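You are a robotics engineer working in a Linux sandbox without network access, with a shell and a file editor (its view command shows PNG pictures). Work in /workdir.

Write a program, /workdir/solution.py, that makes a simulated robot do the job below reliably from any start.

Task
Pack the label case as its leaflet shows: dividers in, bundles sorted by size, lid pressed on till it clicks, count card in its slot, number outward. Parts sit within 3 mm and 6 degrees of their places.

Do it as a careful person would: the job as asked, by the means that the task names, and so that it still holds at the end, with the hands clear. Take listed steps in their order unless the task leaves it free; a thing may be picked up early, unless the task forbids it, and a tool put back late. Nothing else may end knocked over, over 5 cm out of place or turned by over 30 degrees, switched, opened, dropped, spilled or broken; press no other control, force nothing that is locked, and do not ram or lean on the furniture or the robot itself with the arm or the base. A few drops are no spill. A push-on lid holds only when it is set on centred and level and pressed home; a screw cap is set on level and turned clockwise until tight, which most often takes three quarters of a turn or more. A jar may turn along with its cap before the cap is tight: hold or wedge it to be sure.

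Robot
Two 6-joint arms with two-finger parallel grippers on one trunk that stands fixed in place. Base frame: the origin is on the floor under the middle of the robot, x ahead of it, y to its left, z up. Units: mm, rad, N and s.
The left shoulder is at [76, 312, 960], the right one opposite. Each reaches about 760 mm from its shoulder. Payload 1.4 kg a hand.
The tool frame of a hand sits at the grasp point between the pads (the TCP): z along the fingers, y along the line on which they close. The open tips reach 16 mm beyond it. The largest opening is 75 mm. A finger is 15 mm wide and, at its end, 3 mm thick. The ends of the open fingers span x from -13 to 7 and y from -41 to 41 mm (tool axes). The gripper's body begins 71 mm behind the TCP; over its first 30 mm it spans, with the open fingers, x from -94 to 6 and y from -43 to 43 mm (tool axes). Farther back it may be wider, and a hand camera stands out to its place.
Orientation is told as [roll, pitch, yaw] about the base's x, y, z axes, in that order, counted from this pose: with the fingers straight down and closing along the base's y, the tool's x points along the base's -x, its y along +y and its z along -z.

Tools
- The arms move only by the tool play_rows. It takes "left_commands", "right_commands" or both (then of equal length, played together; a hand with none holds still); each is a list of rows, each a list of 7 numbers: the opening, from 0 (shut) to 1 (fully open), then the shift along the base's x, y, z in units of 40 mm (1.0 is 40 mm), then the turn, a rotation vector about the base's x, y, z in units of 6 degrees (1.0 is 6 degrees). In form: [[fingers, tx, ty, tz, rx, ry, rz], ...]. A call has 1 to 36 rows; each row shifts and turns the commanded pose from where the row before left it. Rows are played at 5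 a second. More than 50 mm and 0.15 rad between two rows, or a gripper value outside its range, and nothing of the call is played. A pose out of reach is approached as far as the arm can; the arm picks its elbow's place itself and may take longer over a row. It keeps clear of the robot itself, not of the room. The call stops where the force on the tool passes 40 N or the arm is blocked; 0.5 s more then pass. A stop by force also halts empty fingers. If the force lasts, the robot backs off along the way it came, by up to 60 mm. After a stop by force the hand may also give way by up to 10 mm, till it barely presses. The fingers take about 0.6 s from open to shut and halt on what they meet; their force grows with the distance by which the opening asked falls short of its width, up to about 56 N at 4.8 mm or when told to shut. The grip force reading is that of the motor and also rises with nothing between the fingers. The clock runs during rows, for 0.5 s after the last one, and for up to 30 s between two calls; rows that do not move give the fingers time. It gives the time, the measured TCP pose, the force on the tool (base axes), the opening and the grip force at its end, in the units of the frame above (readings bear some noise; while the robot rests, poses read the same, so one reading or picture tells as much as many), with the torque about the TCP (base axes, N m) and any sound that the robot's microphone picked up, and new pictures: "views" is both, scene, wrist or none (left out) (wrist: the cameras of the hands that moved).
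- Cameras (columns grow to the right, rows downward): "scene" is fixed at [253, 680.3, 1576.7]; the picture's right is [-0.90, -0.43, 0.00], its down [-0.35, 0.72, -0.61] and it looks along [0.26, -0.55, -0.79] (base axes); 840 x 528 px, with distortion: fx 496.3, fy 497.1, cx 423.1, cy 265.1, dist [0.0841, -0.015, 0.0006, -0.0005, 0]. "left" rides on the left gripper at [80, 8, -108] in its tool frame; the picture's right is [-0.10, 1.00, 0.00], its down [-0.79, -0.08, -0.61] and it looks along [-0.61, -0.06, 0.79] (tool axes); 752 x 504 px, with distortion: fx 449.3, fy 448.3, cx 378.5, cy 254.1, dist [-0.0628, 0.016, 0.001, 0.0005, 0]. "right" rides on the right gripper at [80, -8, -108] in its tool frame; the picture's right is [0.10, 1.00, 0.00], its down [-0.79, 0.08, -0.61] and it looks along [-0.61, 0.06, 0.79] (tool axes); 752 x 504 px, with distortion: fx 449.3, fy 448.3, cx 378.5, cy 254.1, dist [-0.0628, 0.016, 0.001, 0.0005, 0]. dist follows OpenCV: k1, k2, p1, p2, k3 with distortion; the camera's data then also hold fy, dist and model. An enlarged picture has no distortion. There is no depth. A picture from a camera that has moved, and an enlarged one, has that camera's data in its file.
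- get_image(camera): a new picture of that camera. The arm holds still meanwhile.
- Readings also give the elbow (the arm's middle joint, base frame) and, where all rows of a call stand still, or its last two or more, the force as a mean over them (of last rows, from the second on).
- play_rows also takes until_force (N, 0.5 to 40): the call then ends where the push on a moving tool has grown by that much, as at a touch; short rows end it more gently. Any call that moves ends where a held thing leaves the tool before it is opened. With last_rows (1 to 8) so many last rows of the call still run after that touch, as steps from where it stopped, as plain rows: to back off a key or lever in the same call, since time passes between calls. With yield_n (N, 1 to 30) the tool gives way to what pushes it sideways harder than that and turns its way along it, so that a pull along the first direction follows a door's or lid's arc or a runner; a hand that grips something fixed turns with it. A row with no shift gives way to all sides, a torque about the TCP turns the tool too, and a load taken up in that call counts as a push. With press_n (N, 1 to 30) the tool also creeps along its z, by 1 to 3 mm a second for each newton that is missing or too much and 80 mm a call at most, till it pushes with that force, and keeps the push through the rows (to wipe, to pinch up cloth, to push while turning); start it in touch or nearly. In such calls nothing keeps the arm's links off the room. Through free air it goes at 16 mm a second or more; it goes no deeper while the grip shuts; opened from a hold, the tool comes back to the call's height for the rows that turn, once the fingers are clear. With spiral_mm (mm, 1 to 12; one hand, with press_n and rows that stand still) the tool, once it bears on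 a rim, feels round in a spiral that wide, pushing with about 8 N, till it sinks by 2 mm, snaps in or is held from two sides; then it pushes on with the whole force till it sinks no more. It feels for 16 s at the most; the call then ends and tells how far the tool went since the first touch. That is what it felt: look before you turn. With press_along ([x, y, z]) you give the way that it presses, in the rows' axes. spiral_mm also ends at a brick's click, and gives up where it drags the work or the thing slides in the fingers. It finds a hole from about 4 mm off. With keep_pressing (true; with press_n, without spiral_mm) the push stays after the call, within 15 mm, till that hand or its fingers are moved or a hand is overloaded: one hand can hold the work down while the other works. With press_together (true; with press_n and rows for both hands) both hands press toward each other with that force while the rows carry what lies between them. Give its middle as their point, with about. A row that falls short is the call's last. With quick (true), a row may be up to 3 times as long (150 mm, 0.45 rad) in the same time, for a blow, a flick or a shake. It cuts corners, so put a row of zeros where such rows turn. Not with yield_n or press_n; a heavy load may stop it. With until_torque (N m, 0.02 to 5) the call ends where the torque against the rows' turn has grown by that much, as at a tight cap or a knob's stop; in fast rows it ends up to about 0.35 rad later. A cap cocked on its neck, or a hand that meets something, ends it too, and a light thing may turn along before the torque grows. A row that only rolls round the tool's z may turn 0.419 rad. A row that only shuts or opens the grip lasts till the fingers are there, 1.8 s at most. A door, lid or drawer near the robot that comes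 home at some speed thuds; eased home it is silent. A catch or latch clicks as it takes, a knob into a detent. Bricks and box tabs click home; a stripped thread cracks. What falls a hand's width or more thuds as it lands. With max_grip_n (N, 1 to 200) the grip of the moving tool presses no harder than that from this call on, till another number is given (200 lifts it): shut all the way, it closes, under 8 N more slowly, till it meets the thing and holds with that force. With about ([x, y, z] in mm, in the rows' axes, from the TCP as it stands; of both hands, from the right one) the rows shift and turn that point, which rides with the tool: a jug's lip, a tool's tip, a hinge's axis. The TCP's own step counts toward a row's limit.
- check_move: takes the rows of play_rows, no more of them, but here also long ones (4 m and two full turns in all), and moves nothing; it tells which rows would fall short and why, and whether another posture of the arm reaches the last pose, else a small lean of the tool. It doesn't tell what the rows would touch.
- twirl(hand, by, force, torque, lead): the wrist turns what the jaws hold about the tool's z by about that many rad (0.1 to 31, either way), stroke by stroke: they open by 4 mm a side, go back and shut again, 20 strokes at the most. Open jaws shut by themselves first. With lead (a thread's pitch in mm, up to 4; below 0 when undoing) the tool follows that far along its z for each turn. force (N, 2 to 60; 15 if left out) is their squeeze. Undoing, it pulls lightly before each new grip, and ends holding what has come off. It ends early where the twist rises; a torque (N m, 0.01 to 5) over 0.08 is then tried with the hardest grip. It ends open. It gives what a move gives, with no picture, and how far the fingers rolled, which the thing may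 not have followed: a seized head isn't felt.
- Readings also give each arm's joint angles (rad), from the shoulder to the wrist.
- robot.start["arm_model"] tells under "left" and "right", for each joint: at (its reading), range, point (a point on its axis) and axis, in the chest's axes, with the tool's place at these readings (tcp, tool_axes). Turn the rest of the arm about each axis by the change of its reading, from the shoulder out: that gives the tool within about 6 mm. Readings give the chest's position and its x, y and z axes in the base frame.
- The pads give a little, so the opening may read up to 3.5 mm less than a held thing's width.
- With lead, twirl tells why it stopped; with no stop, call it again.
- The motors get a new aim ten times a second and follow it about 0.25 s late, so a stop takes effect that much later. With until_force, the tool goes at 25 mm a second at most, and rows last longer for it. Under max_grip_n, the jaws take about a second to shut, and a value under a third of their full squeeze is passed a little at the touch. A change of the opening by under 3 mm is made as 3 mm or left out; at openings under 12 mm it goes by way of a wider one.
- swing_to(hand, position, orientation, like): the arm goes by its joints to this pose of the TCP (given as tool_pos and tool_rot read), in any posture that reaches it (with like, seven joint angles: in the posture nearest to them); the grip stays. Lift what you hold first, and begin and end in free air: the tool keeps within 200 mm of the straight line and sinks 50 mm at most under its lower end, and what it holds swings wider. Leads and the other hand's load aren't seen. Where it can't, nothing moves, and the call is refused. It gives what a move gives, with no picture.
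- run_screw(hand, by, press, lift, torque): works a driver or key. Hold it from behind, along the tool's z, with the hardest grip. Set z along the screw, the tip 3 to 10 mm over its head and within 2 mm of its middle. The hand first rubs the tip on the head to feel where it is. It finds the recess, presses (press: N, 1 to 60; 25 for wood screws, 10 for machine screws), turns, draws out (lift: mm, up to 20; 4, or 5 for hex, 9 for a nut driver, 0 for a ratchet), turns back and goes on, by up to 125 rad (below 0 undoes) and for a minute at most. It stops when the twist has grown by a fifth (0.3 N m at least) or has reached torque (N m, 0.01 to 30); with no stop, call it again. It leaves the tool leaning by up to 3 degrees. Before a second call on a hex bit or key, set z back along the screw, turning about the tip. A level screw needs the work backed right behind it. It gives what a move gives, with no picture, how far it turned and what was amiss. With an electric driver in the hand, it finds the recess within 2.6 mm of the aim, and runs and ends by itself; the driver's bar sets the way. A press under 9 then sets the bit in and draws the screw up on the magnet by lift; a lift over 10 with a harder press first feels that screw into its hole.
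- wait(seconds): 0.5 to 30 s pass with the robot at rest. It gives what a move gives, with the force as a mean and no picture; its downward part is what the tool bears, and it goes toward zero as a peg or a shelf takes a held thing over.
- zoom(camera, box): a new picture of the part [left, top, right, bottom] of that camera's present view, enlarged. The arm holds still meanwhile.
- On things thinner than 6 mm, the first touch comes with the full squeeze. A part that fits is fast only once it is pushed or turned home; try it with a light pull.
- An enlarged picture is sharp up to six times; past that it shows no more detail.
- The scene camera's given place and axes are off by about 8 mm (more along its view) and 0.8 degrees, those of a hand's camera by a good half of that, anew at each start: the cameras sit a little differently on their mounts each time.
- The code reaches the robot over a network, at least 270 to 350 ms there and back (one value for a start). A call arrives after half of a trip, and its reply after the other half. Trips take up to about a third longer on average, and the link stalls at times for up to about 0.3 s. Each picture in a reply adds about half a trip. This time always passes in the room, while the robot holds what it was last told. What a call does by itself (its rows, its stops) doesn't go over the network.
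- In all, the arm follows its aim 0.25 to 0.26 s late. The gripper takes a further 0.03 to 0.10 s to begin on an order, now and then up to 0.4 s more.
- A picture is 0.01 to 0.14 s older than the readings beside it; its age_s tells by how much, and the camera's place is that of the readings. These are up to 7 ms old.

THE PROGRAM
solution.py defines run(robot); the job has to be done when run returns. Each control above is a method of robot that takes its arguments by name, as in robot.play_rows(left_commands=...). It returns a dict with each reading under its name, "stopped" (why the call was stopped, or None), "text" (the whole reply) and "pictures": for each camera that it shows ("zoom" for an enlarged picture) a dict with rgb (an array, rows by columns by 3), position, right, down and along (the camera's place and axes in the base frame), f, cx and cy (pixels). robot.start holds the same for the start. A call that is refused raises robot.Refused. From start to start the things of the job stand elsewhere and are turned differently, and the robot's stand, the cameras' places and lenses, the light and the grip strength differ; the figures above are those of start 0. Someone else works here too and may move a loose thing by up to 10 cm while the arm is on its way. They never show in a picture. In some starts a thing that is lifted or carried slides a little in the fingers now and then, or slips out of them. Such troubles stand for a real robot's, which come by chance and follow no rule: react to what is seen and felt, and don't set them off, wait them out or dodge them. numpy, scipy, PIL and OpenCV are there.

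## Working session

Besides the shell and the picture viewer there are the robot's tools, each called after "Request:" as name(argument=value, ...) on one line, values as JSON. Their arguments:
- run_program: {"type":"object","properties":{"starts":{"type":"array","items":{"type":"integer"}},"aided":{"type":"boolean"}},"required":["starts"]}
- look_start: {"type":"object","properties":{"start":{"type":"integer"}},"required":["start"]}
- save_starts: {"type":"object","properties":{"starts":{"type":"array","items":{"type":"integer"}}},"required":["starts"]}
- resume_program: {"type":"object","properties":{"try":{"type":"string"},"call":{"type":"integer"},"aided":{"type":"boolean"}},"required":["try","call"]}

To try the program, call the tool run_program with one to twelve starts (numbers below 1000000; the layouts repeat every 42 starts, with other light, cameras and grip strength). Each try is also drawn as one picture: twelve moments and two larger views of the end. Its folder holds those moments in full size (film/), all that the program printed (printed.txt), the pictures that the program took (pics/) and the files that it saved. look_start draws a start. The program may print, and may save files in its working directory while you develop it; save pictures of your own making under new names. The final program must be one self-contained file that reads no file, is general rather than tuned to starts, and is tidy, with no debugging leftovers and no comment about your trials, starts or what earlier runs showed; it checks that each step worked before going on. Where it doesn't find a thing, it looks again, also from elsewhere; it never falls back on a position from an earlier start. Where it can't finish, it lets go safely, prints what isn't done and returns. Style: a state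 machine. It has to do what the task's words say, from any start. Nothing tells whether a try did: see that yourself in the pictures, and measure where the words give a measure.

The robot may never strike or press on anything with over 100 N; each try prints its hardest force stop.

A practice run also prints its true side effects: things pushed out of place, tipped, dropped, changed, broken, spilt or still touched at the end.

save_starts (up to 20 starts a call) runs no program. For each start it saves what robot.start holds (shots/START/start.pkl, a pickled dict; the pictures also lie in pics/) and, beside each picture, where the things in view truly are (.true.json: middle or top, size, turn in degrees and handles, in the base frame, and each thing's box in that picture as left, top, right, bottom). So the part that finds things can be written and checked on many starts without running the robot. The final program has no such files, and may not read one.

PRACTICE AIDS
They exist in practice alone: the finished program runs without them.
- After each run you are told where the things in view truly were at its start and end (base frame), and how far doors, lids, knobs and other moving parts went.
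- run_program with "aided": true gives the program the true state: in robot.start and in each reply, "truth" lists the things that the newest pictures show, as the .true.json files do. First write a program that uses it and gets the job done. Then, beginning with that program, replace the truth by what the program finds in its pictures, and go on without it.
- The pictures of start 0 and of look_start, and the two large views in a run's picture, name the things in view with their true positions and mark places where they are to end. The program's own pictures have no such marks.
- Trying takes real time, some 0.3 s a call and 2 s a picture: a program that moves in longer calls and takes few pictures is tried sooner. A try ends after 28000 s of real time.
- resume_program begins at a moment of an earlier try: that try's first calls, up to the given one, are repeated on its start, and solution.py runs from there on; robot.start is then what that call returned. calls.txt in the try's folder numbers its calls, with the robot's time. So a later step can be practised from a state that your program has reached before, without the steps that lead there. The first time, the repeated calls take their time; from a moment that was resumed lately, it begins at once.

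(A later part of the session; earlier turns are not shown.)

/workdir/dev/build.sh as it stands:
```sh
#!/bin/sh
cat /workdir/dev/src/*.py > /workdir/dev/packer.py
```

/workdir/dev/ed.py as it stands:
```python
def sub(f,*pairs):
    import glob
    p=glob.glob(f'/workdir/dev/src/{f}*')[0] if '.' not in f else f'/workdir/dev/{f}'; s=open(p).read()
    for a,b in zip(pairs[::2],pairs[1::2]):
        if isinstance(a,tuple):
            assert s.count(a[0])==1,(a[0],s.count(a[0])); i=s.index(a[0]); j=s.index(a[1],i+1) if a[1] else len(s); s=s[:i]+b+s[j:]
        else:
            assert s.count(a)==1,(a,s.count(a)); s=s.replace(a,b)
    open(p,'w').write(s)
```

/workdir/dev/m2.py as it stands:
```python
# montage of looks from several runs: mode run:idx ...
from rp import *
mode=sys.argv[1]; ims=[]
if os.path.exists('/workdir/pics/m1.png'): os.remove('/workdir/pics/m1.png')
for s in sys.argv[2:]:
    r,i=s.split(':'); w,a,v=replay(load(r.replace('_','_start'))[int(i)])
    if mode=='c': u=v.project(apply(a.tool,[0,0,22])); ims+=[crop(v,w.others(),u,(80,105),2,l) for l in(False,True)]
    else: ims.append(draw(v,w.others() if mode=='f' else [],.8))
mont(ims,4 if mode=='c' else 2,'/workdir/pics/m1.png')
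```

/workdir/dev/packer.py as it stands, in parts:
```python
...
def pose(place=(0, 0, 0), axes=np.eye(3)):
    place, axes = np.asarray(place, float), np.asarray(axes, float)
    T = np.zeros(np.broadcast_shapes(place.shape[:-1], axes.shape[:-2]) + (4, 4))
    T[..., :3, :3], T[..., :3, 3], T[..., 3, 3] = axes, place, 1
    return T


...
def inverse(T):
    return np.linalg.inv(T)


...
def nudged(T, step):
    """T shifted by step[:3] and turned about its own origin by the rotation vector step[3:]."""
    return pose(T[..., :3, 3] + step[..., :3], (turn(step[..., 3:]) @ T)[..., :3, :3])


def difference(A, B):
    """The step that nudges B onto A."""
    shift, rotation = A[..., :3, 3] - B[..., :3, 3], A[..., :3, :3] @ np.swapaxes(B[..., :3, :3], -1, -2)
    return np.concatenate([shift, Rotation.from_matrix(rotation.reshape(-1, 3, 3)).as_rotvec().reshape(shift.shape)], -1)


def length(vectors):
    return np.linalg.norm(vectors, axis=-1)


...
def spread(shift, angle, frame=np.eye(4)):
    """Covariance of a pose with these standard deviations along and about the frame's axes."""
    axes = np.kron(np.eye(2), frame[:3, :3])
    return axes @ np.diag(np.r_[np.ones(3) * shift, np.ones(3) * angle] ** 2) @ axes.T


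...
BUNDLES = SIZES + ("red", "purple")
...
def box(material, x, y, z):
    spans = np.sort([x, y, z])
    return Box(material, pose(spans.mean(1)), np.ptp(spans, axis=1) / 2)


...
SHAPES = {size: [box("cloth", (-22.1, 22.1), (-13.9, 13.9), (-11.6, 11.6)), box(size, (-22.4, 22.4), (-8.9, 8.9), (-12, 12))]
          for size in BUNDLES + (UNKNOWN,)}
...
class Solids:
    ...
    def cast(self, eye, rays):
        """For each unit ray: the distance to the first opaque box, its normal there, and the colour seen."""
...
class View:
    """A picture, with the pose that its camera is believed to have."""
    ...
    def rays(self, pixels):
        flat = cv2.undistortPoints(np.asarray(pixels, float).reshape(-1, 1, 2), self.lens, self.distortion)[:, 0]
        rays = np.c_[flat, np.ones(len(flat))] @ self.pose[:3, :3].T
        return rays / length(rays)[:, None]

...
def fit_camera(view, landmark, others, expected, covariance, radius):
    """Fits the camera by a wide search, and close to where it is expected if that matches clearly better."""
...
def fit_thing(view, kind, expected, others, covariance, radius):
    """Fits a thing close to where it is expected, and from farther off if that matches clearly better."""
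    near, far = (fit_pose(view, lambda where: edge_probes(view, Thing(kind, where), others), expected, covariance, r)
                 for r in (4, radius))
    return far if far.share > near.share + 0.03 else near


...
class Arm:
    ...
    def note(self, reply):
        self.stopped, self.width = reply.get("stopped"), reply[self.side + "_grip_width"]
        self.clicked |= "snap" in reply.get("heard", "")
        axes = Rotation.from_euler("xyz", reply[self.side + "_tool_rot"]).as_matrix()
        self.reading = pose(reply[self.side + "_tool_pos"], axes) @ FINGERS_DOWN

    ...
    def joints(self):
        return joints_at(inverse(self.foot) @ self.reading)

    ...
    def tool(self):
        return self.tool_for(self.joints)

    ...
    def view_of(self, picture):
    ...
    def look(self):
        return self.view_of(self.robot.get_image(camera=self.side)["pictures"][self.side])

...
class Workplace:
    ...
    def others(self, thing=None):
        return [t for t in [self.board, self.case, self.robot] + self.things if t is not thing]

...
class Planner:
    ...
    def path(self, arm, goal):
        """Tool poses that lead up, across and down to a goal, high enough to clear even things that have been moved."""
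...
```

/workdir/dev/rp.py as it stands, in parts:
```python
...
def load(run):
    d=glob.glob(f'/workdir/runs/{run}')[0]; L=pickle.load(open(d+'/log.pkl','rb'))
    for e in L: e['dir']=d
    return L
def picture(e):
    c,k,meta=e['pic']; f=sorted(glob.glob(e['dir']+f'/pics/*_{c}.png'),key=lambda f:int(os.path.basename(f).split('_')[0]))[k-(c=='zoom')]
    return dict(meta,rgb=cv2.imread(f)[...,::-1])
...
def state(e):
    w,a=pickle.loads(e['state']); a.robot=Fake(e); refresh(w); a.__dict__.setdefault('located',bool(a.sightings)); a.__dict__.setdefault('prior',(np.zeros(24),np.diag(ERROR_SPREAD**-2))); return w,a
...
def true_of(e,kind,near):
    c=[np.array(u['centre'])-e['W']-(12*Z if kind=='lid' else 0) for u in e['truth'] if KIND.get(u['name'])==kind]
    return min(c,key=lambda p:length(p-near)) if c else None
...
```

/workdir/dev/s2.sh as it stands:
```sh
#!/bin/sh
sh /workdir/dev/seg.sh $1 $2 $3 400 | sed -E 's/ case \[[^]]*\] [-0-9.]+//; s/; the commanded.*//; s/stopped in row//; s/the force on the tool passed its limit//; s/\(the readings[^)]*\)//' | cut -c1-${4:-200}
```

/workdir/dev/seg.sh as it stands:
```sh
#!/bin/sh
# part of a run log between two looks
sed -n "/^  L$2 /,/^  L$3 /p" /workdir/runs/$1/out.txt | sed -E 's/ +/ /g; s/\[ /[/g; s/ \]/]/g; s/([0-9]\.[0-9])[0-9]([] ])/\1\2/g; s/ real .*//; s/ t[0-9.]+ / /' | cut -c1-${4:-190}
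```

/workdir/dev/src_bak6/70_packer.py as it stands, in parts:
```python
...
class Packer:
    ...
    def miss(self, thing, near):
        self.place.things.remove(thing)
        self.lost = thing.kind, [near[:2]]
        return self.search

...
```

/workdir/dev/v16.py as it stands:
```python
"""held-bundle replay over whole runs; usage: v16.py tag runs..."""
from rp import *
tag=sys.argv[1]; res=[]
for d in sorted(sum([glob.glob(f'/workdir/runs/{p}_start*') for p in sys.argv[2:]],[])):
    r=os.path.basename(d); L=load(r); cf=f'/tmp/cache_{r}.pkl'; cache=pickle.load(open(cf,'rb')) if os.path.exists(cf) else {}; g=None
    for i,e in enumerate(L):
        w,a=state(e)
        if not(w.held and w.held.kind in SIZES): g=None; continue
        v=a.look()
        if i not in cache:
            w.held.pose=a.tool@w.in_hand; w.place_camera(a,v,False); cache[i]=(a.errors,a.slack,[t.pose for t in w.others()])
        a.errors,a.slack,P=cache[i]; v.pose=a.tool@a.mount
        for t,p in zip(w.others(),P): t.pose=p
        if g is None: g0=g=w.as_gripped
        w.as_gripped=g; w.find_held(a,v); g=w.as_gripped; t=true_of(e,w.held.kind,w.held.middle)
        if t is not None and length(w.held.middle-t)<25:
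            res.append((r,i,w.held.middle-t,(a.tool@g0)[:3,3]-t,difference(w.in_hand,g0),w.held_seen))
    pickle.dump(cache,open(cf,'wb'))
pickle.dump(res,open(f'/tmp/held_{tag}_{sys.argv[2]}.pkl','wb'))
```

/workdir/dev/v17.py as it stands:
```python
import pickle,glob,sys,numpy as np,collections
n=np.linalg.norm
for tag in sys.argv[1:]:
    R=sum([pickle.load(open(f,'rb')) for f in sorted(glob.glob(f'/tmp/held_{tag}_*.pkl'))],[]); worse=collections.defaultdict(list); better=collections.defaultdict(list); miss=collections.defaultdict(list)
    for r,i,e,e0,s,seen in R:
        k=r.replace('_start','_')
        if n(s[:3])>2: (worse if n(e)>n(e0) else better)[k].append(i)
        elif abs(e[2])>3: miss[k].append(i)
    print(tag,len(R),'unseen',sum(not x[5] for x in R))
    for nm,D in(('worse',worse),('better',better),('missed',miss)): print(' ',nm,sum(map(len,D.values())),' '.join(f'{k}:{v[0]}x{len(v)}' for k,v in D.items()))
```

```bash
cd /workdir/dev && sh s2.sh 032_start348 19 30 190 | cut -c1-175 | grep -v '^== \(choose\|carry\)'; ls /tmp/cache_* | wc -l
```

```text
 L19 #70 tool [-62.6 28.0 42.1] lag 0.7 b1.00/67 c0.97/722 h0.72/46 h0.88/48 off [1.3 -0.2 1.3] [-0.0 -0.2 -0.0] slide [1.7 0.1 3.2] -0.2 ERR [3. 0.3 0.3]
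== release #70
 #71 l n2 g13 d [0. 0. 0.] w 12.9 0.2 F [0.4, 0.4, 0.4] 
 #72 l n3 g13 d [-1.7 1.7 12.4] w 12.9 0.0 F [1.1, 0.1, -0.7] 
 #73 l n2 g13 d [-0.4 2.8 32.6] w 12.9 0.0 F [1.2, -0.4, -0.6] 
== verify #73
 #74 l n12 g75 d [-23.3 35.3 -1.3] w 74.5 0.0 F [-1.0, 0.2, -0.8] 
 L20 #75 tool [-85.3 67.6 80.1] lag -0.4 b0.90/79 c0.91/756
 again divider True 0.94/48 at [-57.5 25.3 16.9] [-0. 0. 0.] moved [0.5 -0.4 -0.0] [-0.1 0.1 -1.1] ERR [2.1 -0.6 -0.]
PLAN step 1 divider at [23. 245. 14.] left w 46.2 gap 7.0 relay cost 21.9 grip [0. -36. -90.] skew 0 target [-33. 245. 13.] [0. 0. 90.]
== approach #75
 #76 l n10 g60 d [106.0 171.9 -22.8] w 60.1 0.0 F [-6.9, -0.3, -0.1] 
 L21 #77 tool [12.1 246.2 61.8] lag -1.4 b0.89/196 c0.96/55
 again divider True 0.67/46 at [22.4 245. 13.] [0. 0. 90.] moved [-0.7 -0.1 -0.6] [-0.6 8.4 -1.] ERR [1. 0. 0.]
== grasp #77
 #78 l n4 g60 d [-19.5 0.0 -6.5] w 60.1 0.2 F [2.5, -0.9, 0.8] 
 #79 l n1 g60 d [0.6 -0.0 0.3] w 60.1 0.2 F [0.3, -0.5, -0.2] 
 #80 l n1 g60 d [0.7 -0.1 0.9] w 60.1 0.0 F [7.3, -0.2, -0.6] 
 #81 l n1 g60 d [0.2 -0.0 0.2] w 60.1 0.1 F [7.4, 0.2, -2.2] 
== missed #81
== back_away #81
 #82 l n4 g60 d [-6.3 -0.0 28.4] w 60.1 0.1 F [6.4, -0.5, -2.5] 
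== survey #82
 #83 l n8 g75 d [-89.8 0.9 61.3] w 74.9 0.0 F [-6.3, 0.4, -0.7] 
 L22 #85 tool [-98.5 246.1 143.] lag -1.3 b0.10/335 c0.18/284 b0.10/336 c0.32/269 b0.20/327 c0.44/319 c0.40/371 c0.29/271 c0.44/164
 again card False 0.00/40 at [-87.6 245. 20.] [0. 0. 90.] moved [0. 0. 0.] [0. 0. 0.] ERR [1. 0. 0.]
 again divider False 0.03/36 at [22.4 245. 13.] [0. 0. 90.] moved [0. 0. 0.] [0. 0. 0.] ERR [1. 0. 0.]
== search #85
 #86 l n6 g75 d [16.4 -26.5 -18.9] w 74.9 0.0 F [-1.5, 0.7, -0.3] 
 L23 #87 tool [-81.3 218.1 126.7] lag 0.5 b0.55/379 c0.99/163
 new card [-87.6 245. 20.] [0. 0. 90.] False ERR [1. 0. 0.]
 new divider [22.4 245. 13.] [0. 0. 90.] False ERR [1. 0. 0.]
== search #87
PLAN step 1 divider at [22. 245. 13.] left w 46.2 gap 7.0 relay cost 23.0 grip [0. -54. -90.] skew 0 target [-33. 245. 13.] [0. 0. 90.]
== approach #87
 #88 l n10 g60 d [98.1 26.4 -71.9] w 60.5 0.0 F [0.0, 0.4, 0.3] 
 L24 #89 tool [13.2 243.6 62.7] lag 1.5 b0.90/184 c0.96/51
 again divider True 0.93/44 at [20.7 245.0 12.6] [12. -0. 90.] moved [-1.6 0.0 -0.3] [0.1 12.1 -0.4] ERR [-0.7 0.1 -0.3]
PLAN step 1 divider at [21. 245. 13.] left w 46.2 gap 7.0 relay cost 25.8 grip [0. -54. -90.] skew 0 target [-33. 245. 13.] [0. 0. 90.]
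== approach #89
 #90 l n8 g60 d [-1.9 1.5 3.8] w 60.5 0.0 F [5.4, -0.6, -1.1] 
 L25 #92 tool [6.6 244.8 58.4] lag -1.9 b0.02/222 c0.00/74 b0.61/300 c0.54/37 b0.61/300 c0.95/87
 again divider None 1.00/12 at [20.7 245.0 12.6] [12. -0. 90.] moved [0. 0. 0.] [0. 0. 0.] ERR [-0.7 0.1 -0.3]
== grasp #92
 #93 l n2 g60 d [5.3 0.1 -6.0] w 60.5 0.0 F [5.8, 0.0, 0.0] 
 #94 l n1 g60 d [-0.1 -0.1 -1.0] w 60.5 0.1 F [-2.1, 0.1, 0.6] 
 #95 l n1 g60 d [0.3 -0.0 0.0] w 60.5 0.1 F [-1.7, -0.9, 0.3] 
 #96 l n1 g60 d [0.3 -0.0 0.1] w 60.5 0.1 F [5.4, 0.0, 0.4] 
 #97 l n4 g60 d [1.1 0.1 -22.7] w 60.5 0.0 F [-3.8, -0.9, 1.1] {'until_force': 15} 
 #98 l n1 g60 d [0.1 0.2 0.4] w 60.5 0.1 F [3.5, 0.4, -0.7] {'until_force': 15} 
 #99 l n1 g60 d [0.3 0.1 0.5] w 60.5 0.0 F [3.4, -0.1, 0.0] {'until_force': 15} 
 #100 l n1 g60 d [0.4 0.1 0.5] w 60.5 0.0 F [4.4, 0.2, -0.8] {'until_force': 15} 
== missed #100
== back_away #100
 #101 l n4 g60 d [-3.7 -0.1 28.6] w 60.5 0.2 F [-7.3, -1.0, 1.4] 
== survey #101
 #102 l n8 g75 d [-106.5 0.3 68.3] w 74.5 0.0 F [-6.2, 0.6, -0.5] 
 L26 #104 tool [-92.2 246.4 126.0] lag -0.6 b0.07/272 c0.19/257 b0.14/268 c0.33/264 b0.43/329 c0.43/260 c0.35/363 c0.60/63 c0.32/168
 again card False 0.10/41 at [-87.6 245. 20.] [0. 0. 90.] moved [0. 0. 0.] [0. 0. 0.] ERR [1. 0. 0.]
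 again divider False 0.12/51 at [20.7 245.0 12.6] [12. -0. 90.] moved [0. 0. 0.] [0. 0. 0.] ERR [-0.7 0.1 -0.3]
== search #104
 #105 l n4 g75 d [6.5 -0.0 0.0] w 74.5 0.1 F [-3.0, -0.4, -0.4] 
 L27 #106 tool [-79.5 247.1 127.7] lag 0.7 b0.58/340 c0.91/212
 new card [-87.6 245. 20.] [0. 0. 90.] False ERR [1. 0. 0.]
 new divider [22.4 245. 13.] [0. 0. 90.] False ERR [1. 0. 0.]
== search #106
PLAN step 1 divider at [22. 245. 13.] left w 46.2 gap 7.0 relay cost 25.1 grip [0. -54. -90.] skew 0 target [-33. 245. 13.] [0. 0. 90.]
== approach #106
 #107 l n10 g60 d [97.5 -1.3 -71.9] w 60.1 0.0 F [0.3, 0.6, -0.5] 
 L28 #108 tool [14.1 246.6 61.8] lag 0.4 b0.84/198 c0.93/46
 again divider True 1.00/44 at [20.8 245.0 12.7] [11. -0. 91.] moved [-1.5 0.0 -0.3] [0.4 11.2 0.7] ERR [-0.6 0.1 -0.3]
PLAN step 1 divider at [21. 245. 13.] left w 46.2 gap 7.0 relay cost 27.6 grip [0. -54. -90.] skew 0 target [-33. 245. 13.] [0. 0. 90.]
== approach #108
 #109 l n8 g60 d [0.1 -1.2 3.1] w 60.1 0.0 F [4.6, 0.0, 0.5] 
 L29 #110 tool [10.9 245.0 59.1] lag -1.8 b0.76/233 c0.95/73
 again divider None 1.00/14 at [20.8 245.0 12.7] [11. -0. 91.] moved [0. 0. 0.] [0. 0. 0.] ERR [-0.6 0.1 -0.3]
== grasp #110
 #111 l n2 g60 d [4.1 -0.4 -7.0] w 60.1 0.1 F [0.9, -0.6, 1.5] 
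 #112 l n4 g60 d [-0.2 0.0 -21.9] w 60.1 0.1 F [-0.8, -1.3, 1.1] {'until_force': 15} 
 #113 l n2 g0 d [0. 0. 0.] w 45.6 10.9 F [-1.4, 0.6, -0.3] {'max_grip_n': 9} 
 #114 l n3 g0 d [2.2 -0.2 17.0] w 45.6 10.8 F [4.4, 0.3, -1.1] 
 #115 l n14 g0 d [-57.5 0.2 12.1] w 45.6 7.9 F [-3.9, -0.1, 0.6] 
 L30 #116 tool [-41.6 243.8 60.9] lag -1.1 b0.99/83 c0.99/166 h0.82/60 h0.89/45 off [-2.4 -1.2 31.6] [-0.0 0.5 0.1] slide [-0.2 -0.0 -2.5] 0.2 ERR [-2.5 -0.2 -2.3]
45
```

```bash
cd /workdir/dev && python m2.py f 032_348:22 032_348:23; python - <<'E'
from rp import *
L=load('032_start348')
for i in range(20,29):
    w,a=state(L[i]); a.look(); print(i,a.joints.round(2))
E
```

```text
20 [-0.23  1.1   0.84  0.83  0.44  0.63]
21 [ 0.    1.22  0.79  0.43  0.   -0.08]
22 [ 0.    0.87  0.99  0.9   0.02 -0.07]
23 [-0.07  0.93  0.96  0.85 -0.13 -0.37]
24 [ 0.01  1.09  1.13  0.08  0.02 -0.08]
25 [ 0.01  1.31  0.58  0.61  0.02 -0.07]
26 [ 0.01  0.85  1.12  0.72  0.02 -0.07]
27 [ 0.01  0.89  1.04  0.76  0.02 -0.07]
28 [ 0.01  1.09  1.14  0.05  0.02 -0.07]
```

View /workdir/pics/m1.png

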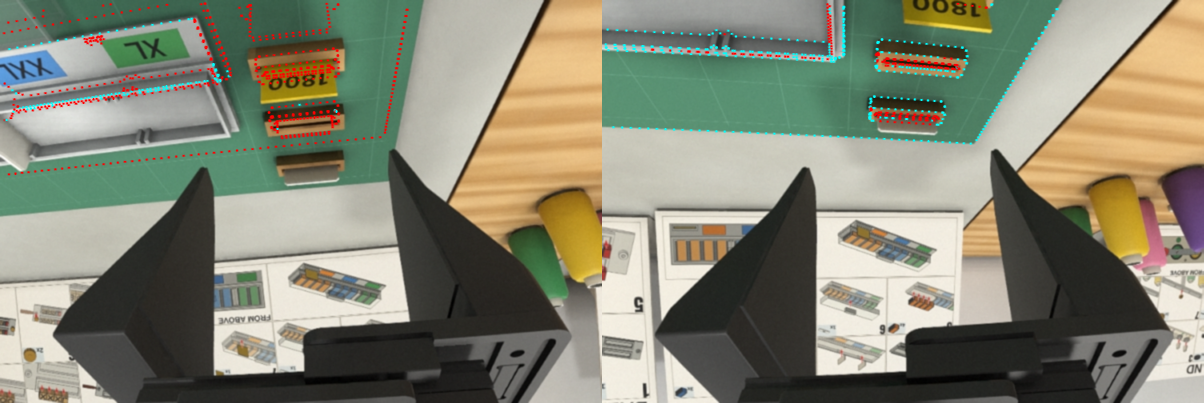

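```bash
cd /workdir/dev && python - <<'E'
from rp import *
L=load('032_start348')
for i in range(20,30):
    e=L[i]; w,a=state(e); v=a.look(); raw=pose(-e['W'])@View(picture(e)).pose; ex=v.pose
    fs=[fit_camera(v,w.board,w.others(w.board),nudged(ex,np.r_[0,0,0,0,p,0]),spread(10,.04),40) for p in np.arange(-.2,.21,.05)]
    f=max(fs,key=lambda f:f.share); d=difference(f.pose,ex); r=difference(f.pose,raw)
    print(i,'%.2f'%f.share,'vs model',d[:3].round(),np.degrees(d[3:]).round(1),'vs raw',r[:3].round(),np.degrees(r[3:]).round(1),'slack',difference(a.slack,np.eye(4))[:3].round(1),np.degrees(difference(a.slack,np.eye(4))[3:]).round(1),np.degrees(a.errors[6:12]).round(1))
E
```

```text
20 0.94 vs model [-2. -1. -1.] [ 0.3 -0.1 -0.1] vs raw [ 2. -1.  4.] [ 1.5 -7.3 -3.6] slack [-1.   0.3  0.3] [-0.1 -0.1 -0. ] [ 0.  -0.7 -0.1 -4.6 -1.3  4.3]
21 0.89 vs model [-1. -0.  1.] [-0.2 -0.3  0. ] vs raw [-11.   6.   5.] [ 4.1 -4.4 -2.6] slack [ 0.3 -0.2  0.6] [-0.1  0.1  0.1] [ 0.  -0.9 -0.1 -4.5 -1.4  4.4]
22 0.76 vs model [-13.  -1. -14.] [-0.   4.  -0.1] vs raw [-24.   6. -13.] [ 3.  -0.7 -4.1] slack [-0.2 -0.1 -0.5] [ 0.  -0.1 -0.1] [ 0.  -0.8  0.1 -4.6 -1.3  4.4]
23 0.55 vs model [ 2. -1. -0.] [-0.  0.  0.] vs raw [-11.   4.   2.] [ 3.  -4.1 -3.7] slack [-0.2 -0.1 -0.5] [ 0.  -0.1 -0.1] [ 0.  -0.8  0.1 -4.6 -1.3  4.4]
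24 0.90 vs model [ 2. -2.  0.] [ 0.1 -0.  -0. ] vs raw [-9.  4.  6.] [ 4.5 -4.5 -2.1] slack [-0.9 -0.6  0.1] [ 0.1 -0.1 -0. ] [ 0.  -0.6  0.5 -5.  -1.3  4.3]
25 0.61 vs model [-7. -0. -1.] [0.1 0.  0.1] vs raw [-15.   4.   3.] [ 4.  -4.5 -3. ] slack [-1.3 -1.6  0.4] [ 0.1 -0.1  0.1] [ 0.  -0.6 -0.1 -4.2 -1.3  4.3]
26 0.74 vs model [-13.   1. -16.] [-0.   4.1 -0. ] vs raw [-27.   5. -14.] [ 3.3 -0.4 -3.8] slack [ 4.  -1.6 -2.4] [0.1 0.  0.1] [ 0.  -0.4 -0.8 -3.5 -1.4  4.4]
27 0.58 vs model [ 6.  1. -1.] [-0.  -0.3  0. ] vs raw [-9.  5.  1.] [ 3.4 -4.8 -3.7] slack [ 4.  -1.6 -2.4] [0.1 0.  0.1] [ 0.  -0.4 -0.8 -3.5 -1.4  4.4]
28 0.84 vs model [0. 1. 0.] [ 0.  -0.   0.1] vs raw [-9.  5.  6.] [ 4.5 -4.5 -1.9] slack [-0.8 -0.6  0.3] [ 0.1 -0.1 -0. ] [ 0.  -0.3 -0.7 -3.6 -1.4  4.4]
29 0.76 vs model [-4.  1. -1.] [0.  0.1 0. ] vs raw [-14.   6.   4.] [ 4.1 -4.4 -2.8] slack [-1.3  0.1  0.3] [ 0.  -0.1 -0. ] [ 0.  -0.3 -0.8 -3.5 -1.3  4.4]
```

```bash
cd /workdir/dev && sed -n '76,88p;100,107p' ../runs/032_start348/calls.txt | awk '{printf "%s:%s ", $1,$2}'; echo; python - <<'E'
import pickle,glob
s=pickle.load(open(sorted(glob.glob('/workdir/shots/*/start.pkl'))[0],'rb')); m=s['arm_model']['left']; print(m['range'],m['at'])
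E
ls /tmp/cache_* | wc -l; ls ../runs/032_start348/pics | sed -n '1,6p'; cat ../runs/032_start348/pics/$(ls ../runs/032_start348/pics | grep json | sed -n 25p) | head -c 700
```

```text
76:165.9 77:166.2 78:168.7 79:169.7 80:170.8 81:171.8 82:173.5 83:176.0 84:176.4 85:177.1 86:182.3 87:182.7 88:188.4 100:203.9 101:205.7 102:208.2 103:208.6 104:209.2 105:215.9 106:216.2 107:220.9 
[[-2.58309, 3.01942], [-1.53589, 2.05949], [0.0, 0.0], [0.03491, 3.05433], [-1.53589, 1.53589], [0.03491, 3.10669], [-2.05949, 2.05949]] [-0.65467, 0.42289, 0.0, 1.41354, 1.29957, 1.5797, -0.65223]
49
000_left.json
000_left.png
000_right.json
000_right.png
000_scene.json
000_scene.png
{"position": [565.1, 298.4, 820.8], "right": [0.0169, 0.9998, 0.0112], "down": [0.2094, -0.0145, 0.9777], "along": [0.9776, -0.0142, -0.2096], "f": 449.3, "cx": 378.5, "cy": 254.1, "fy": 448.3, "dist": [-0.0628, 0.016, 0.001, 0.0005, 0], "model": "radial", "age_s": 0.032}
```

```bash
cd /workdir/runs && grep -E '^  L[0-9]+ .* b0\.[0-3][0-9]/[0-9]{3} c0\.[0-4][0-9]/' 02[458]_*/out.txt 03*/out.txt | sed -E 's/_start/_/; s/.out.txt://; s/ case \[[^]]*\] [-0-9.]+//; s/ +/ /g; s/ h0.*//' | cut -c1-150
```

```text
024_90 L65 #190 tool [-144.07 316.6 75.15] lag 0.1 b0.12/112 c0.00/0 b1.00/106 c0.00/0
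025_126 L34 #131 tool [-262.25 -300.95 39.6 ] lag 0.4 b0.34/115 c0.00/0 b0.27/112 c0.00/0
025_126 L35 #134 tool [-261.8 -301.12 33.3 ] lag 0.1 b0.31/104 c0.00/0 b0.26/99 c0.00/0
025_126 L40 #151 tool [-261.34 -299.63 39.99] lag 1.5 b0.35/119 c0.00/0 b0.29/112 c0.00/0
025_126 L41 #153 tool [-260.26 -300.5 38.95] lag 1.0 b0.35/117 c0.00/0 b0.22/118 c0.00/0
025_126 L42 #157 tool [-260.39 -301.25 32.22] lag 1.3 b0.30/106 c0.00/0 b0.20/115 c0.00/0
028_264 L16 #75 tool [-50.28 101.43 79.63] lag -0.2 b0.12/193 c0.27/370 b0.34/175 c0.27/358 c0.78/599 c0.78/599 c0.78/599
028_264 L114 #374 tool [-50.52 102.87 58.38] lag 0.3 b0.05/243 c0.23/518 b0.60/221 c0.95/517
030_300 L66 #208 tool [-166.1 250.19 69.25] lag -1.2 b0.36/181 c0.20/223 b0.70/168 c0.82/211 b0.75/169 c0.82/210
030_324 L85 #290 tool [-52.81 62.23 102.52] lag -0.6 b0.02/212 c0.28/207 b0.65/195 c0.36/323 b0.67/195 c0.93/400
030_324 L86 #293 tool [-253.4 172.34 65.88] lag -1.3 b0.05/207 c0.16/177 b0.79/218 c0.82/167 b0.78/218 c0.82/167
032_348 L22 #85 tool [-98.58 246.12 143. ] lag -1.3 b0.10/335 c0.18/284 b0.10/336 c0.32/269 b0.20/327 c0.44/319 c0.40/371 c0.29/271 c0.44/164
032_348 L25 #92 tool [ 6.64 244.82 58.43] lag -1.9 b0.02/222 c0.00/74 b0.61/300 c0.54/37 b0.61/300 c0.95/87
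032_348 L26 #104 tool [-92.26 246.44 126.08] lag -0.6 b0.07/272 c0.19/257 b0.14/268 c0.33/264 b0.43/329 c0.43/260 c0.35/363 c0.60/63 c0.32/168
032_365 L116 #365 tool [-253.91 169.17 60.66] lag 0.2 b0.21/173 c0.43/51 b0.21/173 c0.49/49 b0.98/190 c0.43/56
```

```bash
cd /workdir/dev && python - <<'E'
from rp import *
import json
L=load('032_start348'); fs=sorted(glob.glob(L[0]['dir']+'/pics/*_left.png'),key=lambda f:int(os.path.basename(f).split('_')[0]))
for i in (22,25,26):
    k=L[i]['pic'][1]; w,a=state(L[i])
    for f in fs[k-1:k+1]:
        m=json.load(open(f[:-3]+'json')); v=a.view_of(dict(m,rgb=cv2.imread(f)[...,::-1])); ex=v.pose
        F=max([fit_camera(v,w.board,w.others(w.board),nudged(ex,np.r_[0,0,0,0,p,0]),spread(10,.04),40) for p in np.arange(-.15,.16,.05)],key=lambda f:f.share); d=difference(F.pose,ex)
        print(i,os.path.basename(f),m['position'],m['along'],m['age_s'],round(F.share,2),d[:3].round(),np.degrees(d[3:]).round(1))
E
```

```text
22 106_left.png [467.7, 299.4, 946.5] [0.8671, -0.0253, -0.4975] 0.055 0.22 [-6.  6.  3.] [-4.1  0.6 -2.9]
22 107_left.png [467.7, 299.2, 946.6] [0.8613, -0.0259, -0.5075] 0.031 0.76 [-13.  -1. -14.] [-0.   4.  -0.1]
25 115_left.png [566.3, 300.8, 828.6] [0.9641, -0.0272, -0.2643] 0.047 0.96 [ 1. -0.  6.] [ 0.  -1.9  0.1]
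25 116_left.png [565.4, 300.9, 827.5] [0.9629, -0.0273, -0.2687] 0.036 0.61 [-7. -0. -1.] [0.1 0.  0.1]
26 128_left.png [474.0, 301.8, 919.8] [0.8969, -0.0251, -0.4415] 0.048 0.23 [ 44. -19. -19.] [ 4.6 12.7  2.6]
26 129_left.png [473.8, 301.7, 920.1] [0.8961, -0.0251, -0.4432] 0.043 0.74 [-13.   1. -16.] [-0.   4.1 -0. ]
```

```bash
cd /workdir/dev && cat /tmp/bash_jobs.1000/e9f05f31947f/stdout; python - <<'E'
from ed import sub
sub('20','robot=[box("cloth", (-100, 150), (-600, 600), (830, 853))],','robot=[box("cloth", (-100, 172), (-600, 600), (830, 853))],  # All that the robot\'s slab may hide.')
sub('60','''    """Boxes to keep out of: the feet of the arms, and the bench away from the board."""
    own = [box("case", (-20, 120), (y - 70, y + 70), (0, 1100)) for y in (-300, 300)]
''','''    """Boxes to keep out of: the feet of the arms, the slab that they stand on, and the bench away from the board."""
    own = [box("case", (-20, 120), (y - 70, y + 70), (0, 1100)) for y in (-300, 300)]
    own += [box("case", (-100, 150), (-600, 600), (0, 853))]
''','''        boxes = [b._replace(pose=t.pose @ b.pose) for t in place.others() if t not in without for b in SHAPES[t.kind]]
''','''        things = [t for t in place.others(place.robot) if t not in without]
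        boxes = [b._replace(pose=t.pose @ b.pose) for t in things for b in SHAPES[t.kind]]
''')
sub('50','''length(miss[3:]) < 0.07:''','''length(miss[3:] / (0.07, 0.3, 0.07)) < 1:''',
'''        """Takes a picture, and a second if the first doesn't match; finds its camera, the case and what the hand holds."""
''','''        """Takes a picture, and a later one if it doesn't match; finds its camera, the case and what the hand holds."""
''','''                break
        if self.held:
            self.find_held''','''                break
            arm.settle()
        if self.held:
            self.find_held''')
sub('40','''    def look(self):
''','''    def settle(self):
        self.note(self.robot.wait(seconds=1.5))

    def look(self):
''')
sub('30','''    (_, facing_a, seen_a), (_, facing_b, seen_b) = (solids.cast(view.eye, view.rays(pixels + k * normals)) for k in (-1.5, 1.5))
''','''    rays = [view.rays(pixels + k * normals) for k in (-1.5, 1.5)]
    (_, facing_a, seen_a), (_, facing_b, seen_b) = (solids.cast(view.eye, side) for side in rays)
''','''    keep = length(change) > 0.06
''','''    glossy = np.abs(np.array([facing_a, facing_b]) @ rays[0].mean(0)).min(0) < GRAZING
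    keep = (length(change) > 0.06) & ~(glossy & (thing.kind in BUNDLES))
''','Probes = namedtuple','GRAZING = 0.2\nProbes = namedtuple')
sub('30','np.abs(np.array([facing_a, facing_b]) @ rays[0].mean(0)).min(0)','np.abs(np.multiply([facing_a, facing_b], rays).sum(2)).min(0)')
E
sh build.sh; (python v16.py g2 024 025 & python v16.py g2 028 030 032; wait) 2>&1 | tail -3; python v17.py g2
```

```text
old 4632 unseen 17
  worse 283 024_105:45x19 024_87:25x9 024_88:42x11 024_89:29x7 024_90:25x2 024_93:20x2 024_96:106x6 024_97:24x2 025_104:52x3 025_106:61x8 025_126:35x7 025_128:41x4 025_144:31x3 025_179:48x5 025_91:38x10 028_246:63x5 028_247:48x1 028_248:57x2 028_250:24x26 028_252:49x8 028_254:71x9 028_255:25x14 028_257:55x3 028_264:164x3 028_282:115x3 030_296:31x8 030_299:42x15 030_300:65x5 030_301:27x11 030_306:84x2 030_318:72x3 032_338:34x4 032_341:45x40 032_348:85x3 032_354:32x2 032_360:131x2 032_365:54x5 032_369:54x11
  better 314 024_105:25x29 024_109:50x3 024_87:74x6 024_88:89x5 024_89:31x1 024_90:24x9 024_92:40x9 024_93:21x5 024_94:53x10 024_96:43x13 024_97:22x20 025_101:85x6 025_104:51x10 025_106:31x14 025_126:84x2 025_128:47x12 025_179:36x4 025_91:25x3 028_246:60x9 028_247:84x4 028_250:27x5 028_252:54x1 028_254:60x18 028_255:35x3 028_257:65x4 028_282:82x13 030_296:32x12 030_300:32x15 030_301:28x10 030_303:102x1 030_312:107x3 030_313:102x5 030_318:73x5 030_325:30x8 032_338:37x8 032_360:130x1 032_363:35x1 032_366:101x9 032_369:56x10 032_371:28x8
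  missed 5 024_90:61x5
g2 4632 unseen 16
  worse 306 024_105:45x20 024_109:91x1 024_87:26x9 024_88:56x8 024_89:29x9 024_90:25x2 024_92:100x1 024_93:20x3 024_96:69x12 024_97:58x1 024_98:34x1 025_103:43x1 025_104:52x4 025_106:61x7 025_126:57x11 025_128:40x5 025_144:32x2 025_179:48x5 025_91:39x6 025_99:31x7 028_246:42x13 028_247:76x1 028_248:57x2 028_249:67x2 028_250:24x22 028_251:37x3 028_252:49x11 028_254:84x7 028_255:25x14 028_257:94x1 028_264:164x3 030_296:33x1 030_299:41x13 030_300:65x7 030_301:27x10 030_303:52x5 030_306:84x2 030_312:61x1 030_318:72x3 030_325:65x6 032_338:34x4 032_341:36x30 032_348:80x7 032_354:31x6 032_360:120x3 032_365:54x5 032_369:54x9
  better 284 024_105:25x27 024_109:50x3 024_87:74x6 024_88:89x5 024_89:31x1 024_90:24x8 024_92:40x9 024_93:21x5 024_94:82x7 024_96:43x9 024_97:25x19 025_101:85x6 025_104:51x9 025_106:31x14 025_179:36x4 025_91:25x3 028_246:60x8 028_247:84x4 028_250:27x5 028_252:54x1 028_254:60x14 028_255:35x5 028_257:65x4 028_282:82x16 030_296:32x14 030_300:32x15 030_301:28x9 030_313:102x5 030_318:73x6 030_325:30x8 032_338:37x8 032_366:101x9 032_369:56x10 032_371:28x8
  missed 6 024_90:61x5 032_354:39x1
```

```bash
cd /workdir/dev && cat > v17.py <<'E'
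import pickle,glob,sys,numpy as np,collections
n=np.linalg.norm
for tag in sys.argv[1:]:
    R=sum([pickle.load(open(f,'rb')) for f in sorted(glob.glob(f'/tmp/held_{tag}_*.pkl'))],[]); bad=collections.defaultdict(list); by=collections.defaultdict(list); E=[];E0=[]
    for x in R: by[x[0]].append(x)
    for r,X in by.items():
        I=np.array([x[1] for x in X]); A=np.array([x[3] for x in X]); ok=np.array([n(x[4][:3])<1.5 for x in X])
        for _,i,e,e0,s,seen in X:
            o=np.median(A[ok&(abs(I-i)<30)],0); d=n(e-o); E.append(d); E0.append(n(e0-o))
            if d>3.5: bad[r.replace('_start','_')].append((i,d,n(e0-o)))
    print(tag,len(R),'unseen',sum(not x[5] for x in R),np.percentile(E,[50,90,99]).round(2),'bad',(np.array(E)>3.5).sum(),'without fit',(np.array(E0)>3.5).sum())
    print('  ',' '.join(f'{k}:{v[0][0]}x{len(v)}({v[0][1]:.0f}/{v[0][2]:.0f})' for k,v in bad.items()))
E
python v17.py old g2
```

```text
old 4632 unseen 17 [nan nan nan] bad 92 without fit 105
   024_105:80x6(4/3) 024_90:58x10(4/4) 025_126:35x7(6/1) 025_128:47x6(5/5) 025_144:31x3(4/0) 025_91:40x4(4/2) 028_250:67x6(7/2) 028_254:71x4(4/2) 028_257:55x4(6/1) 028_264:151x10(4/6) 030_296:47x6(7/3) 030_299:50x3(4/1) 030_300:65x2(11/9) 032_341:45x16(6/1) 032_354:33x2(4/1) 032_369:81x3(4/2)
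g2 4632 unseen 16 [1.07 2.03 4.45] bad 79 without fit 113
   024_105:80x7(4/3) 024_109:91x1(8/0) 024_90:58x10(4/4) 024_92:100x1(9/2) 024_93:66x1(4/4) 024_96:71x3(4/1) 025_104:76x1(4/3) 025_126:83x1(4/3) 025_128:37x3(5/5) 025_144:32x2(4/1) 025_91:40x1(4/2) 025_99:33x5(6/2) 028_247:76x1(8/2) 028_251:37x2(6/0) 028_257:132x2(4/3) 028_264:151x10(4/6) 030_296:31x1(4/5) 030_300:65x3(11/9) 030_301:38x2(10/3) 030_303:53x1(4/2) 032_341:46x10(4/6) 032_348:80x3(5/0) 032_354:33x5(4/1) 032_360:120x3(4/1)
numpy/_core/fromnumeric.py:3860: RuntimeWarning: Mean of empty slice.
  return _methods._mean(a, axis=axis, dtype=dtype,
numpy/_core/_methods.py:136: RuntimeWarning: invalid value encountered in divide
  ret = um.true_divide(
```

```bash
cd /workdir/dev && cat > v18.py <<'E'
from rp import *
packer.GRAZING=float(sys.argv[1]); res=[]
for d in sorted(sum([glob.glob(f'/workdir/runs/{p}_start*') for p in sys.argv[2:]],[])):
    r=os.path.basename(d); L=load(r); cache=pickle.load(open(f'/tmp/cache_{r}.pkl','rb')); last=-5
    for i in sorted(cache):
        e=L[i]; w,a=state(e); v=a.look(); a.errors,a.slack,P=cache[i]; v.pose=a.tool@a.mount; tool=a.tool
        for t,p in zip(w.others(),P): t.pose=p
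        if i>last+1: g0=w.as_gripped; h=i
        last=i; k=w.held.kind; o=w.others(w.held); t=true_of(e,k,(tool@g0)[:3,3])
        if t is None or length((tool@g0)[:3,3]-t)>25: continue
        F=[fit_thing(v,k,tool@g0,o,spread(.3,(.007,.003,.007),tool),6)]
        play=spread((3,.3,3),(.01,.1,.01),tool)+spread((0,.8,0),(.08,0,0),F[0].pose)
        for s in nudged(g0,SLIDES):
            F.append(fit_thing(v,k,tool@s,o,play,25))
            if max(f.share for f in F[:2])>.76: break
        res.append((r,h,i,np.array([np.r_[f.share,f.count,f.pose[:3,3]-t,difference(inverse(tool)@f.pose,g0)] for f in F])))
pickle.dump(res,open(f'/tmp/fits_{sys.argv[1]}.pkl','wb'))
E
(python v18.py 0 024 025 028 030 032 & python v18.py 0.2 024 025 028 030 032; wait) 2>&1 | tail -3
```

```text
Still running in the background as job /tmp/bash_jobs.1000/c9d9f5dc4565 (pid 13810).
```

```bash
cd /workdir/dev && cat > v19.py <<'E'
import pickle,sys,numpy as np,collections
n=np.linalg.norm
def data(g):
    R=pickle.load(open(f'/tmp/fits_{g}.pkl','rb')); by=collections.defaultdict(list); out=[]
    for x in R: by[x[0]].append(x)
    for r,X in by.items():
        I=np.array([x[2] for x in X]); A=np.array([x[3][0,2:5] for x in X]); ok=np.array([x[3][0,0]>.7 for x in X])
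        for _,h,i,F in X:
            s=ok&(abs(I-i)<30); F=F.copy(); F[:,2:5]-=np.median(A[s],0) if s.any() else 0; out.append((r.replace('_start','_'),h,i,F))
    return out
def rule(F,m0,m1,stop,least=.6,cap=9):
    b=0; val=F[0,0]
    for k in range(1,len(F)):
        v=F[k,0]-m0-min(m1*np.hypot(n(F[k,5:8]),20*n(F[k,8:])),cap)
        if v>val and F[k,0]>least: b=k; val=v if m1 else F[k,0]
        if F[b,0]>stop: break
    return b
if __name__=='__main__':
  for g in('0','0.2'):
    D=data(g); print('GRAZING',g,len(D),'tight only',sum(n(F[0,2:5])>3.5 for *_,F in D),'oracle',sum(n(F[:,2:5],axis=1).min()>3.5 for *_,F in D))
    for p in[(.05,0,.72),(.05,0,.62),(.1,0,.66),(.15,0,.66),(.02,.01,.72),(.02,.02,.72),(.02,.03,.72),(.02,.02,.66),(.02,.03,.66),(.02,.04,.66),(0,.03,.66,.6,.2),(0,.04,.66,.6,.3),(0,.04,.72,.6,.25),(0,.04,.66,.55,.25)]:
        E=np.array([n(F[rule(F,*p),2:5]) for *_,F in D]); print(p,(E>2.5).sum(),(E>3.5).sum(),(E>5).sum(),np.mean(E).round(3))
E
python v19.py
```

```text
GRAZING 0 4632 tight only 84 oracle 34
(0.05, 0, 0.72) 152 89 51 1.106
(0.05, 0, 0.62) 122 50 22 1.071
(0.1, 0, 0.66) 129 58 32 1.056
(0.15, 0, 0.66) 132 64 35 1.054
(0.02, 0.01, 0.72) 145 85 48 1.115
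(0.02, 0.02, 0.72) 142 80 41 1.093
(0.02, 0.03, 0.72) 136 67 34 1.072
(0.02, 0.02, 0.66) 125 56 26 1.073
(0.02, 0.03, 0.66) 123 54 29 1.061
(0.02, 0.04, 0.66) 119 49 23 1.05
(0, 0.03, 0.66, 0.6, 0.2) 124 55 27 1.079
(0, 0.04, 0.66, 0.6, 0.3) 120 52 26 1.062
(0, 0.04, 0.72, 0.6, 0.25) 132 65 32 1.074
(0, 0.04, 0.66, 0.55, 0.25) 121 53 27 1.064
GRAZING 0.2 4632 tight only 80 oracle 35
(0.05, 0, 0.72) 168 71 30 1.122
(0.05, 0, 0.62) 127 49 26 1.093
(0.1, 0, 0.66) 134 54 27 1.069
(0.15, 0, 0.66) 126 51 27 1.056
(0.02, 0.01, 0.72) 151 61 27 1.127
(0.02, 0.02, 0.72) 147 60 27 1.108
(0.02, 0.03, 0.72) 135 51 27 1.086
(0.02, 0.02, 0.66) 132 53 27 1.097
(0.02, 0.03, 0.66) 128 50 27 1.08
(0.02, 0.04, 0.66) 123 47 25 1.069
(0, 0.03, 0.66, 0.6, 0.2) 128 51 26 1.1
(0, 0.04, 0.66, 0.6, 0.3) 125 48 25 1.084
(0, 0.04, 0.72, 0.6, 0.25) 129 49 25 1.088
(0, 0.04, 0.66, 0.55, 0.25) 127 51 26 1.086
```

```bash
cd /workdir/dev && python - <<'E'
from v19 import *
D=data('0')
for p in[(.05,0,.62),(.1,0,.62),(.02,.04,.62,.6,.3),(.02,.04,.64,.6,.35)]:
    bad=collections.defaultdict(list); E=[]
    for r,h,i,F in D:
        b=rule(F,*p); E.append(n(F[b,2:5]))
        if E[-1]>4: bad[r,h].append(f'{i}({E[-1]:.0f}/{n(F[0,2:5]):.0f} {F[b,0]:.2f}/{F[0,0]:.2f})')
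    E=np.array(E); print(p,(E>2.5).sum(),(E>3.5).sum(),(E>5).sum(),E.mean().round(3)); print('  ',' '.join(f'{k[0]}:{v[0]}x{len(v)}' for k,v in bad.items()))
E
```

```text
(0.05, 0, 0.62) 122 50 22 1.071
   024_105:106(4/7 0.70/0.61)x3 024_87:37(5/1 0.76/0.59)x1 024_90:58(4/4 0.98/0.89)x8 024_90:85(5/4 0.88/0.61)x2 024_92:70(6/3 0.79/0.52)x4 028_250:113(4/1 0.82/0.61)x1 028_264:151(4/5 0.88/0.82)x3 028_264:164(5/3 0.95/0.85)x2 028_264:170(5/5 0.95/0.95)x2 030_300:65(11/10 0.81/0.74)x1 030_301:39(8/2 1.00/0.00)x1 032_341:46(5/6 0.64/0.36)x1 032_341:50(4/5 0.62/0.50)x3 032_341:68(8/5 0.64/0.49)x3 032_341:76(8/6 0.61/0.50)x3 032_354:39(5/5 0.85/0.85)x1 032_369:82(10/3 0.61/0.41)x1
(0.1, 0, 0.62) 124 52 28 1.051
   024_105:106(7/7 0.61/0.61)x3 024_87:37(5/1 0.76/0.59)x1 024_90:59(5/5 0.90/0.90)x7 024_90:85(5/4 0.88/0.61)x2 024_92:70(6/3 0.79/0.52)x4 025_126:38(7/1 0.83/0.61)x1 028_250:113(4/1 0.82/0.61)x2 028_264:151(5/5 0.82/0.82)x3 028_264:164(5/3 0.95/0.85)x2 028_264:170(5/5 0.95/0.95)x2 030_300:65(10/10 0.74/0.74)x1 030_301:39(8/2 1.00/0.00)x1 032_341:46(5/6 0.64/0.36)x1 032_341:50(4/5 0.62/0.50)x3 032_341:68(8/5 0.64/0.49)x3 032_341:76(8/6 0.61/0.50)x3 032_354:39(5/5 0.85/0.85)x1 032_369:82(10/3 0.61/0.41)x1
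(0.02, 0.04, 0.62, 0.6, 0.3) 115 45 24 1.048
   024_105:106(7/7 0.61/0.61)x3 024_90:58(4/4 0.98/0.89)x8 024_90:85(5/4 0.88/0.61)x2 024_92:70(6/3 0.82/0.52)x3 028_264:151(5/5 0.82/0.82)x3 028_264:170(5/5 0.95/0.95)x2 030_300:65(10/10 0.74/0.74)x1 030_301:39(8/2 1.00/0.00)x1 032_341:46(5/6 0.64/0.36)x1 032_341:50(5/5 0.50/0.50)x3 032_341:68(4/5 0.70/0.49)x3 032_341:76(6/6 0.50/0.50)x3 032_354:39(5/5 0.85/0.85)x1
(0.02, 0.04, 0.64, 0.6, 0.35) 117 46 24 1.048
   024_105:106(7/7 0.61/0.61)x3 024_90:58(4/4 0.98/0.89)x8 024_90:85(5/4 0.88/0.61)x2 024_92:70(6/3 0.82/0.52)x3 028_264:151(5/5 0.82/0.82)x3 028_264:170(5/5 0.95/0.95)x2 030_300:65(10/10 0.74/0.74)x1 030_301:39(8/2 1.00/0.00)x1 032_341:46(5/6 0.64/0.36)x1 032_341:50(5/5 0.50/0.50)x3 032_341:68(4/5 0.70/0.49)x3 032_341:76(6/6 0.50/0.50)x3 032_354:39(5/5 0.85/0.85)x1
```

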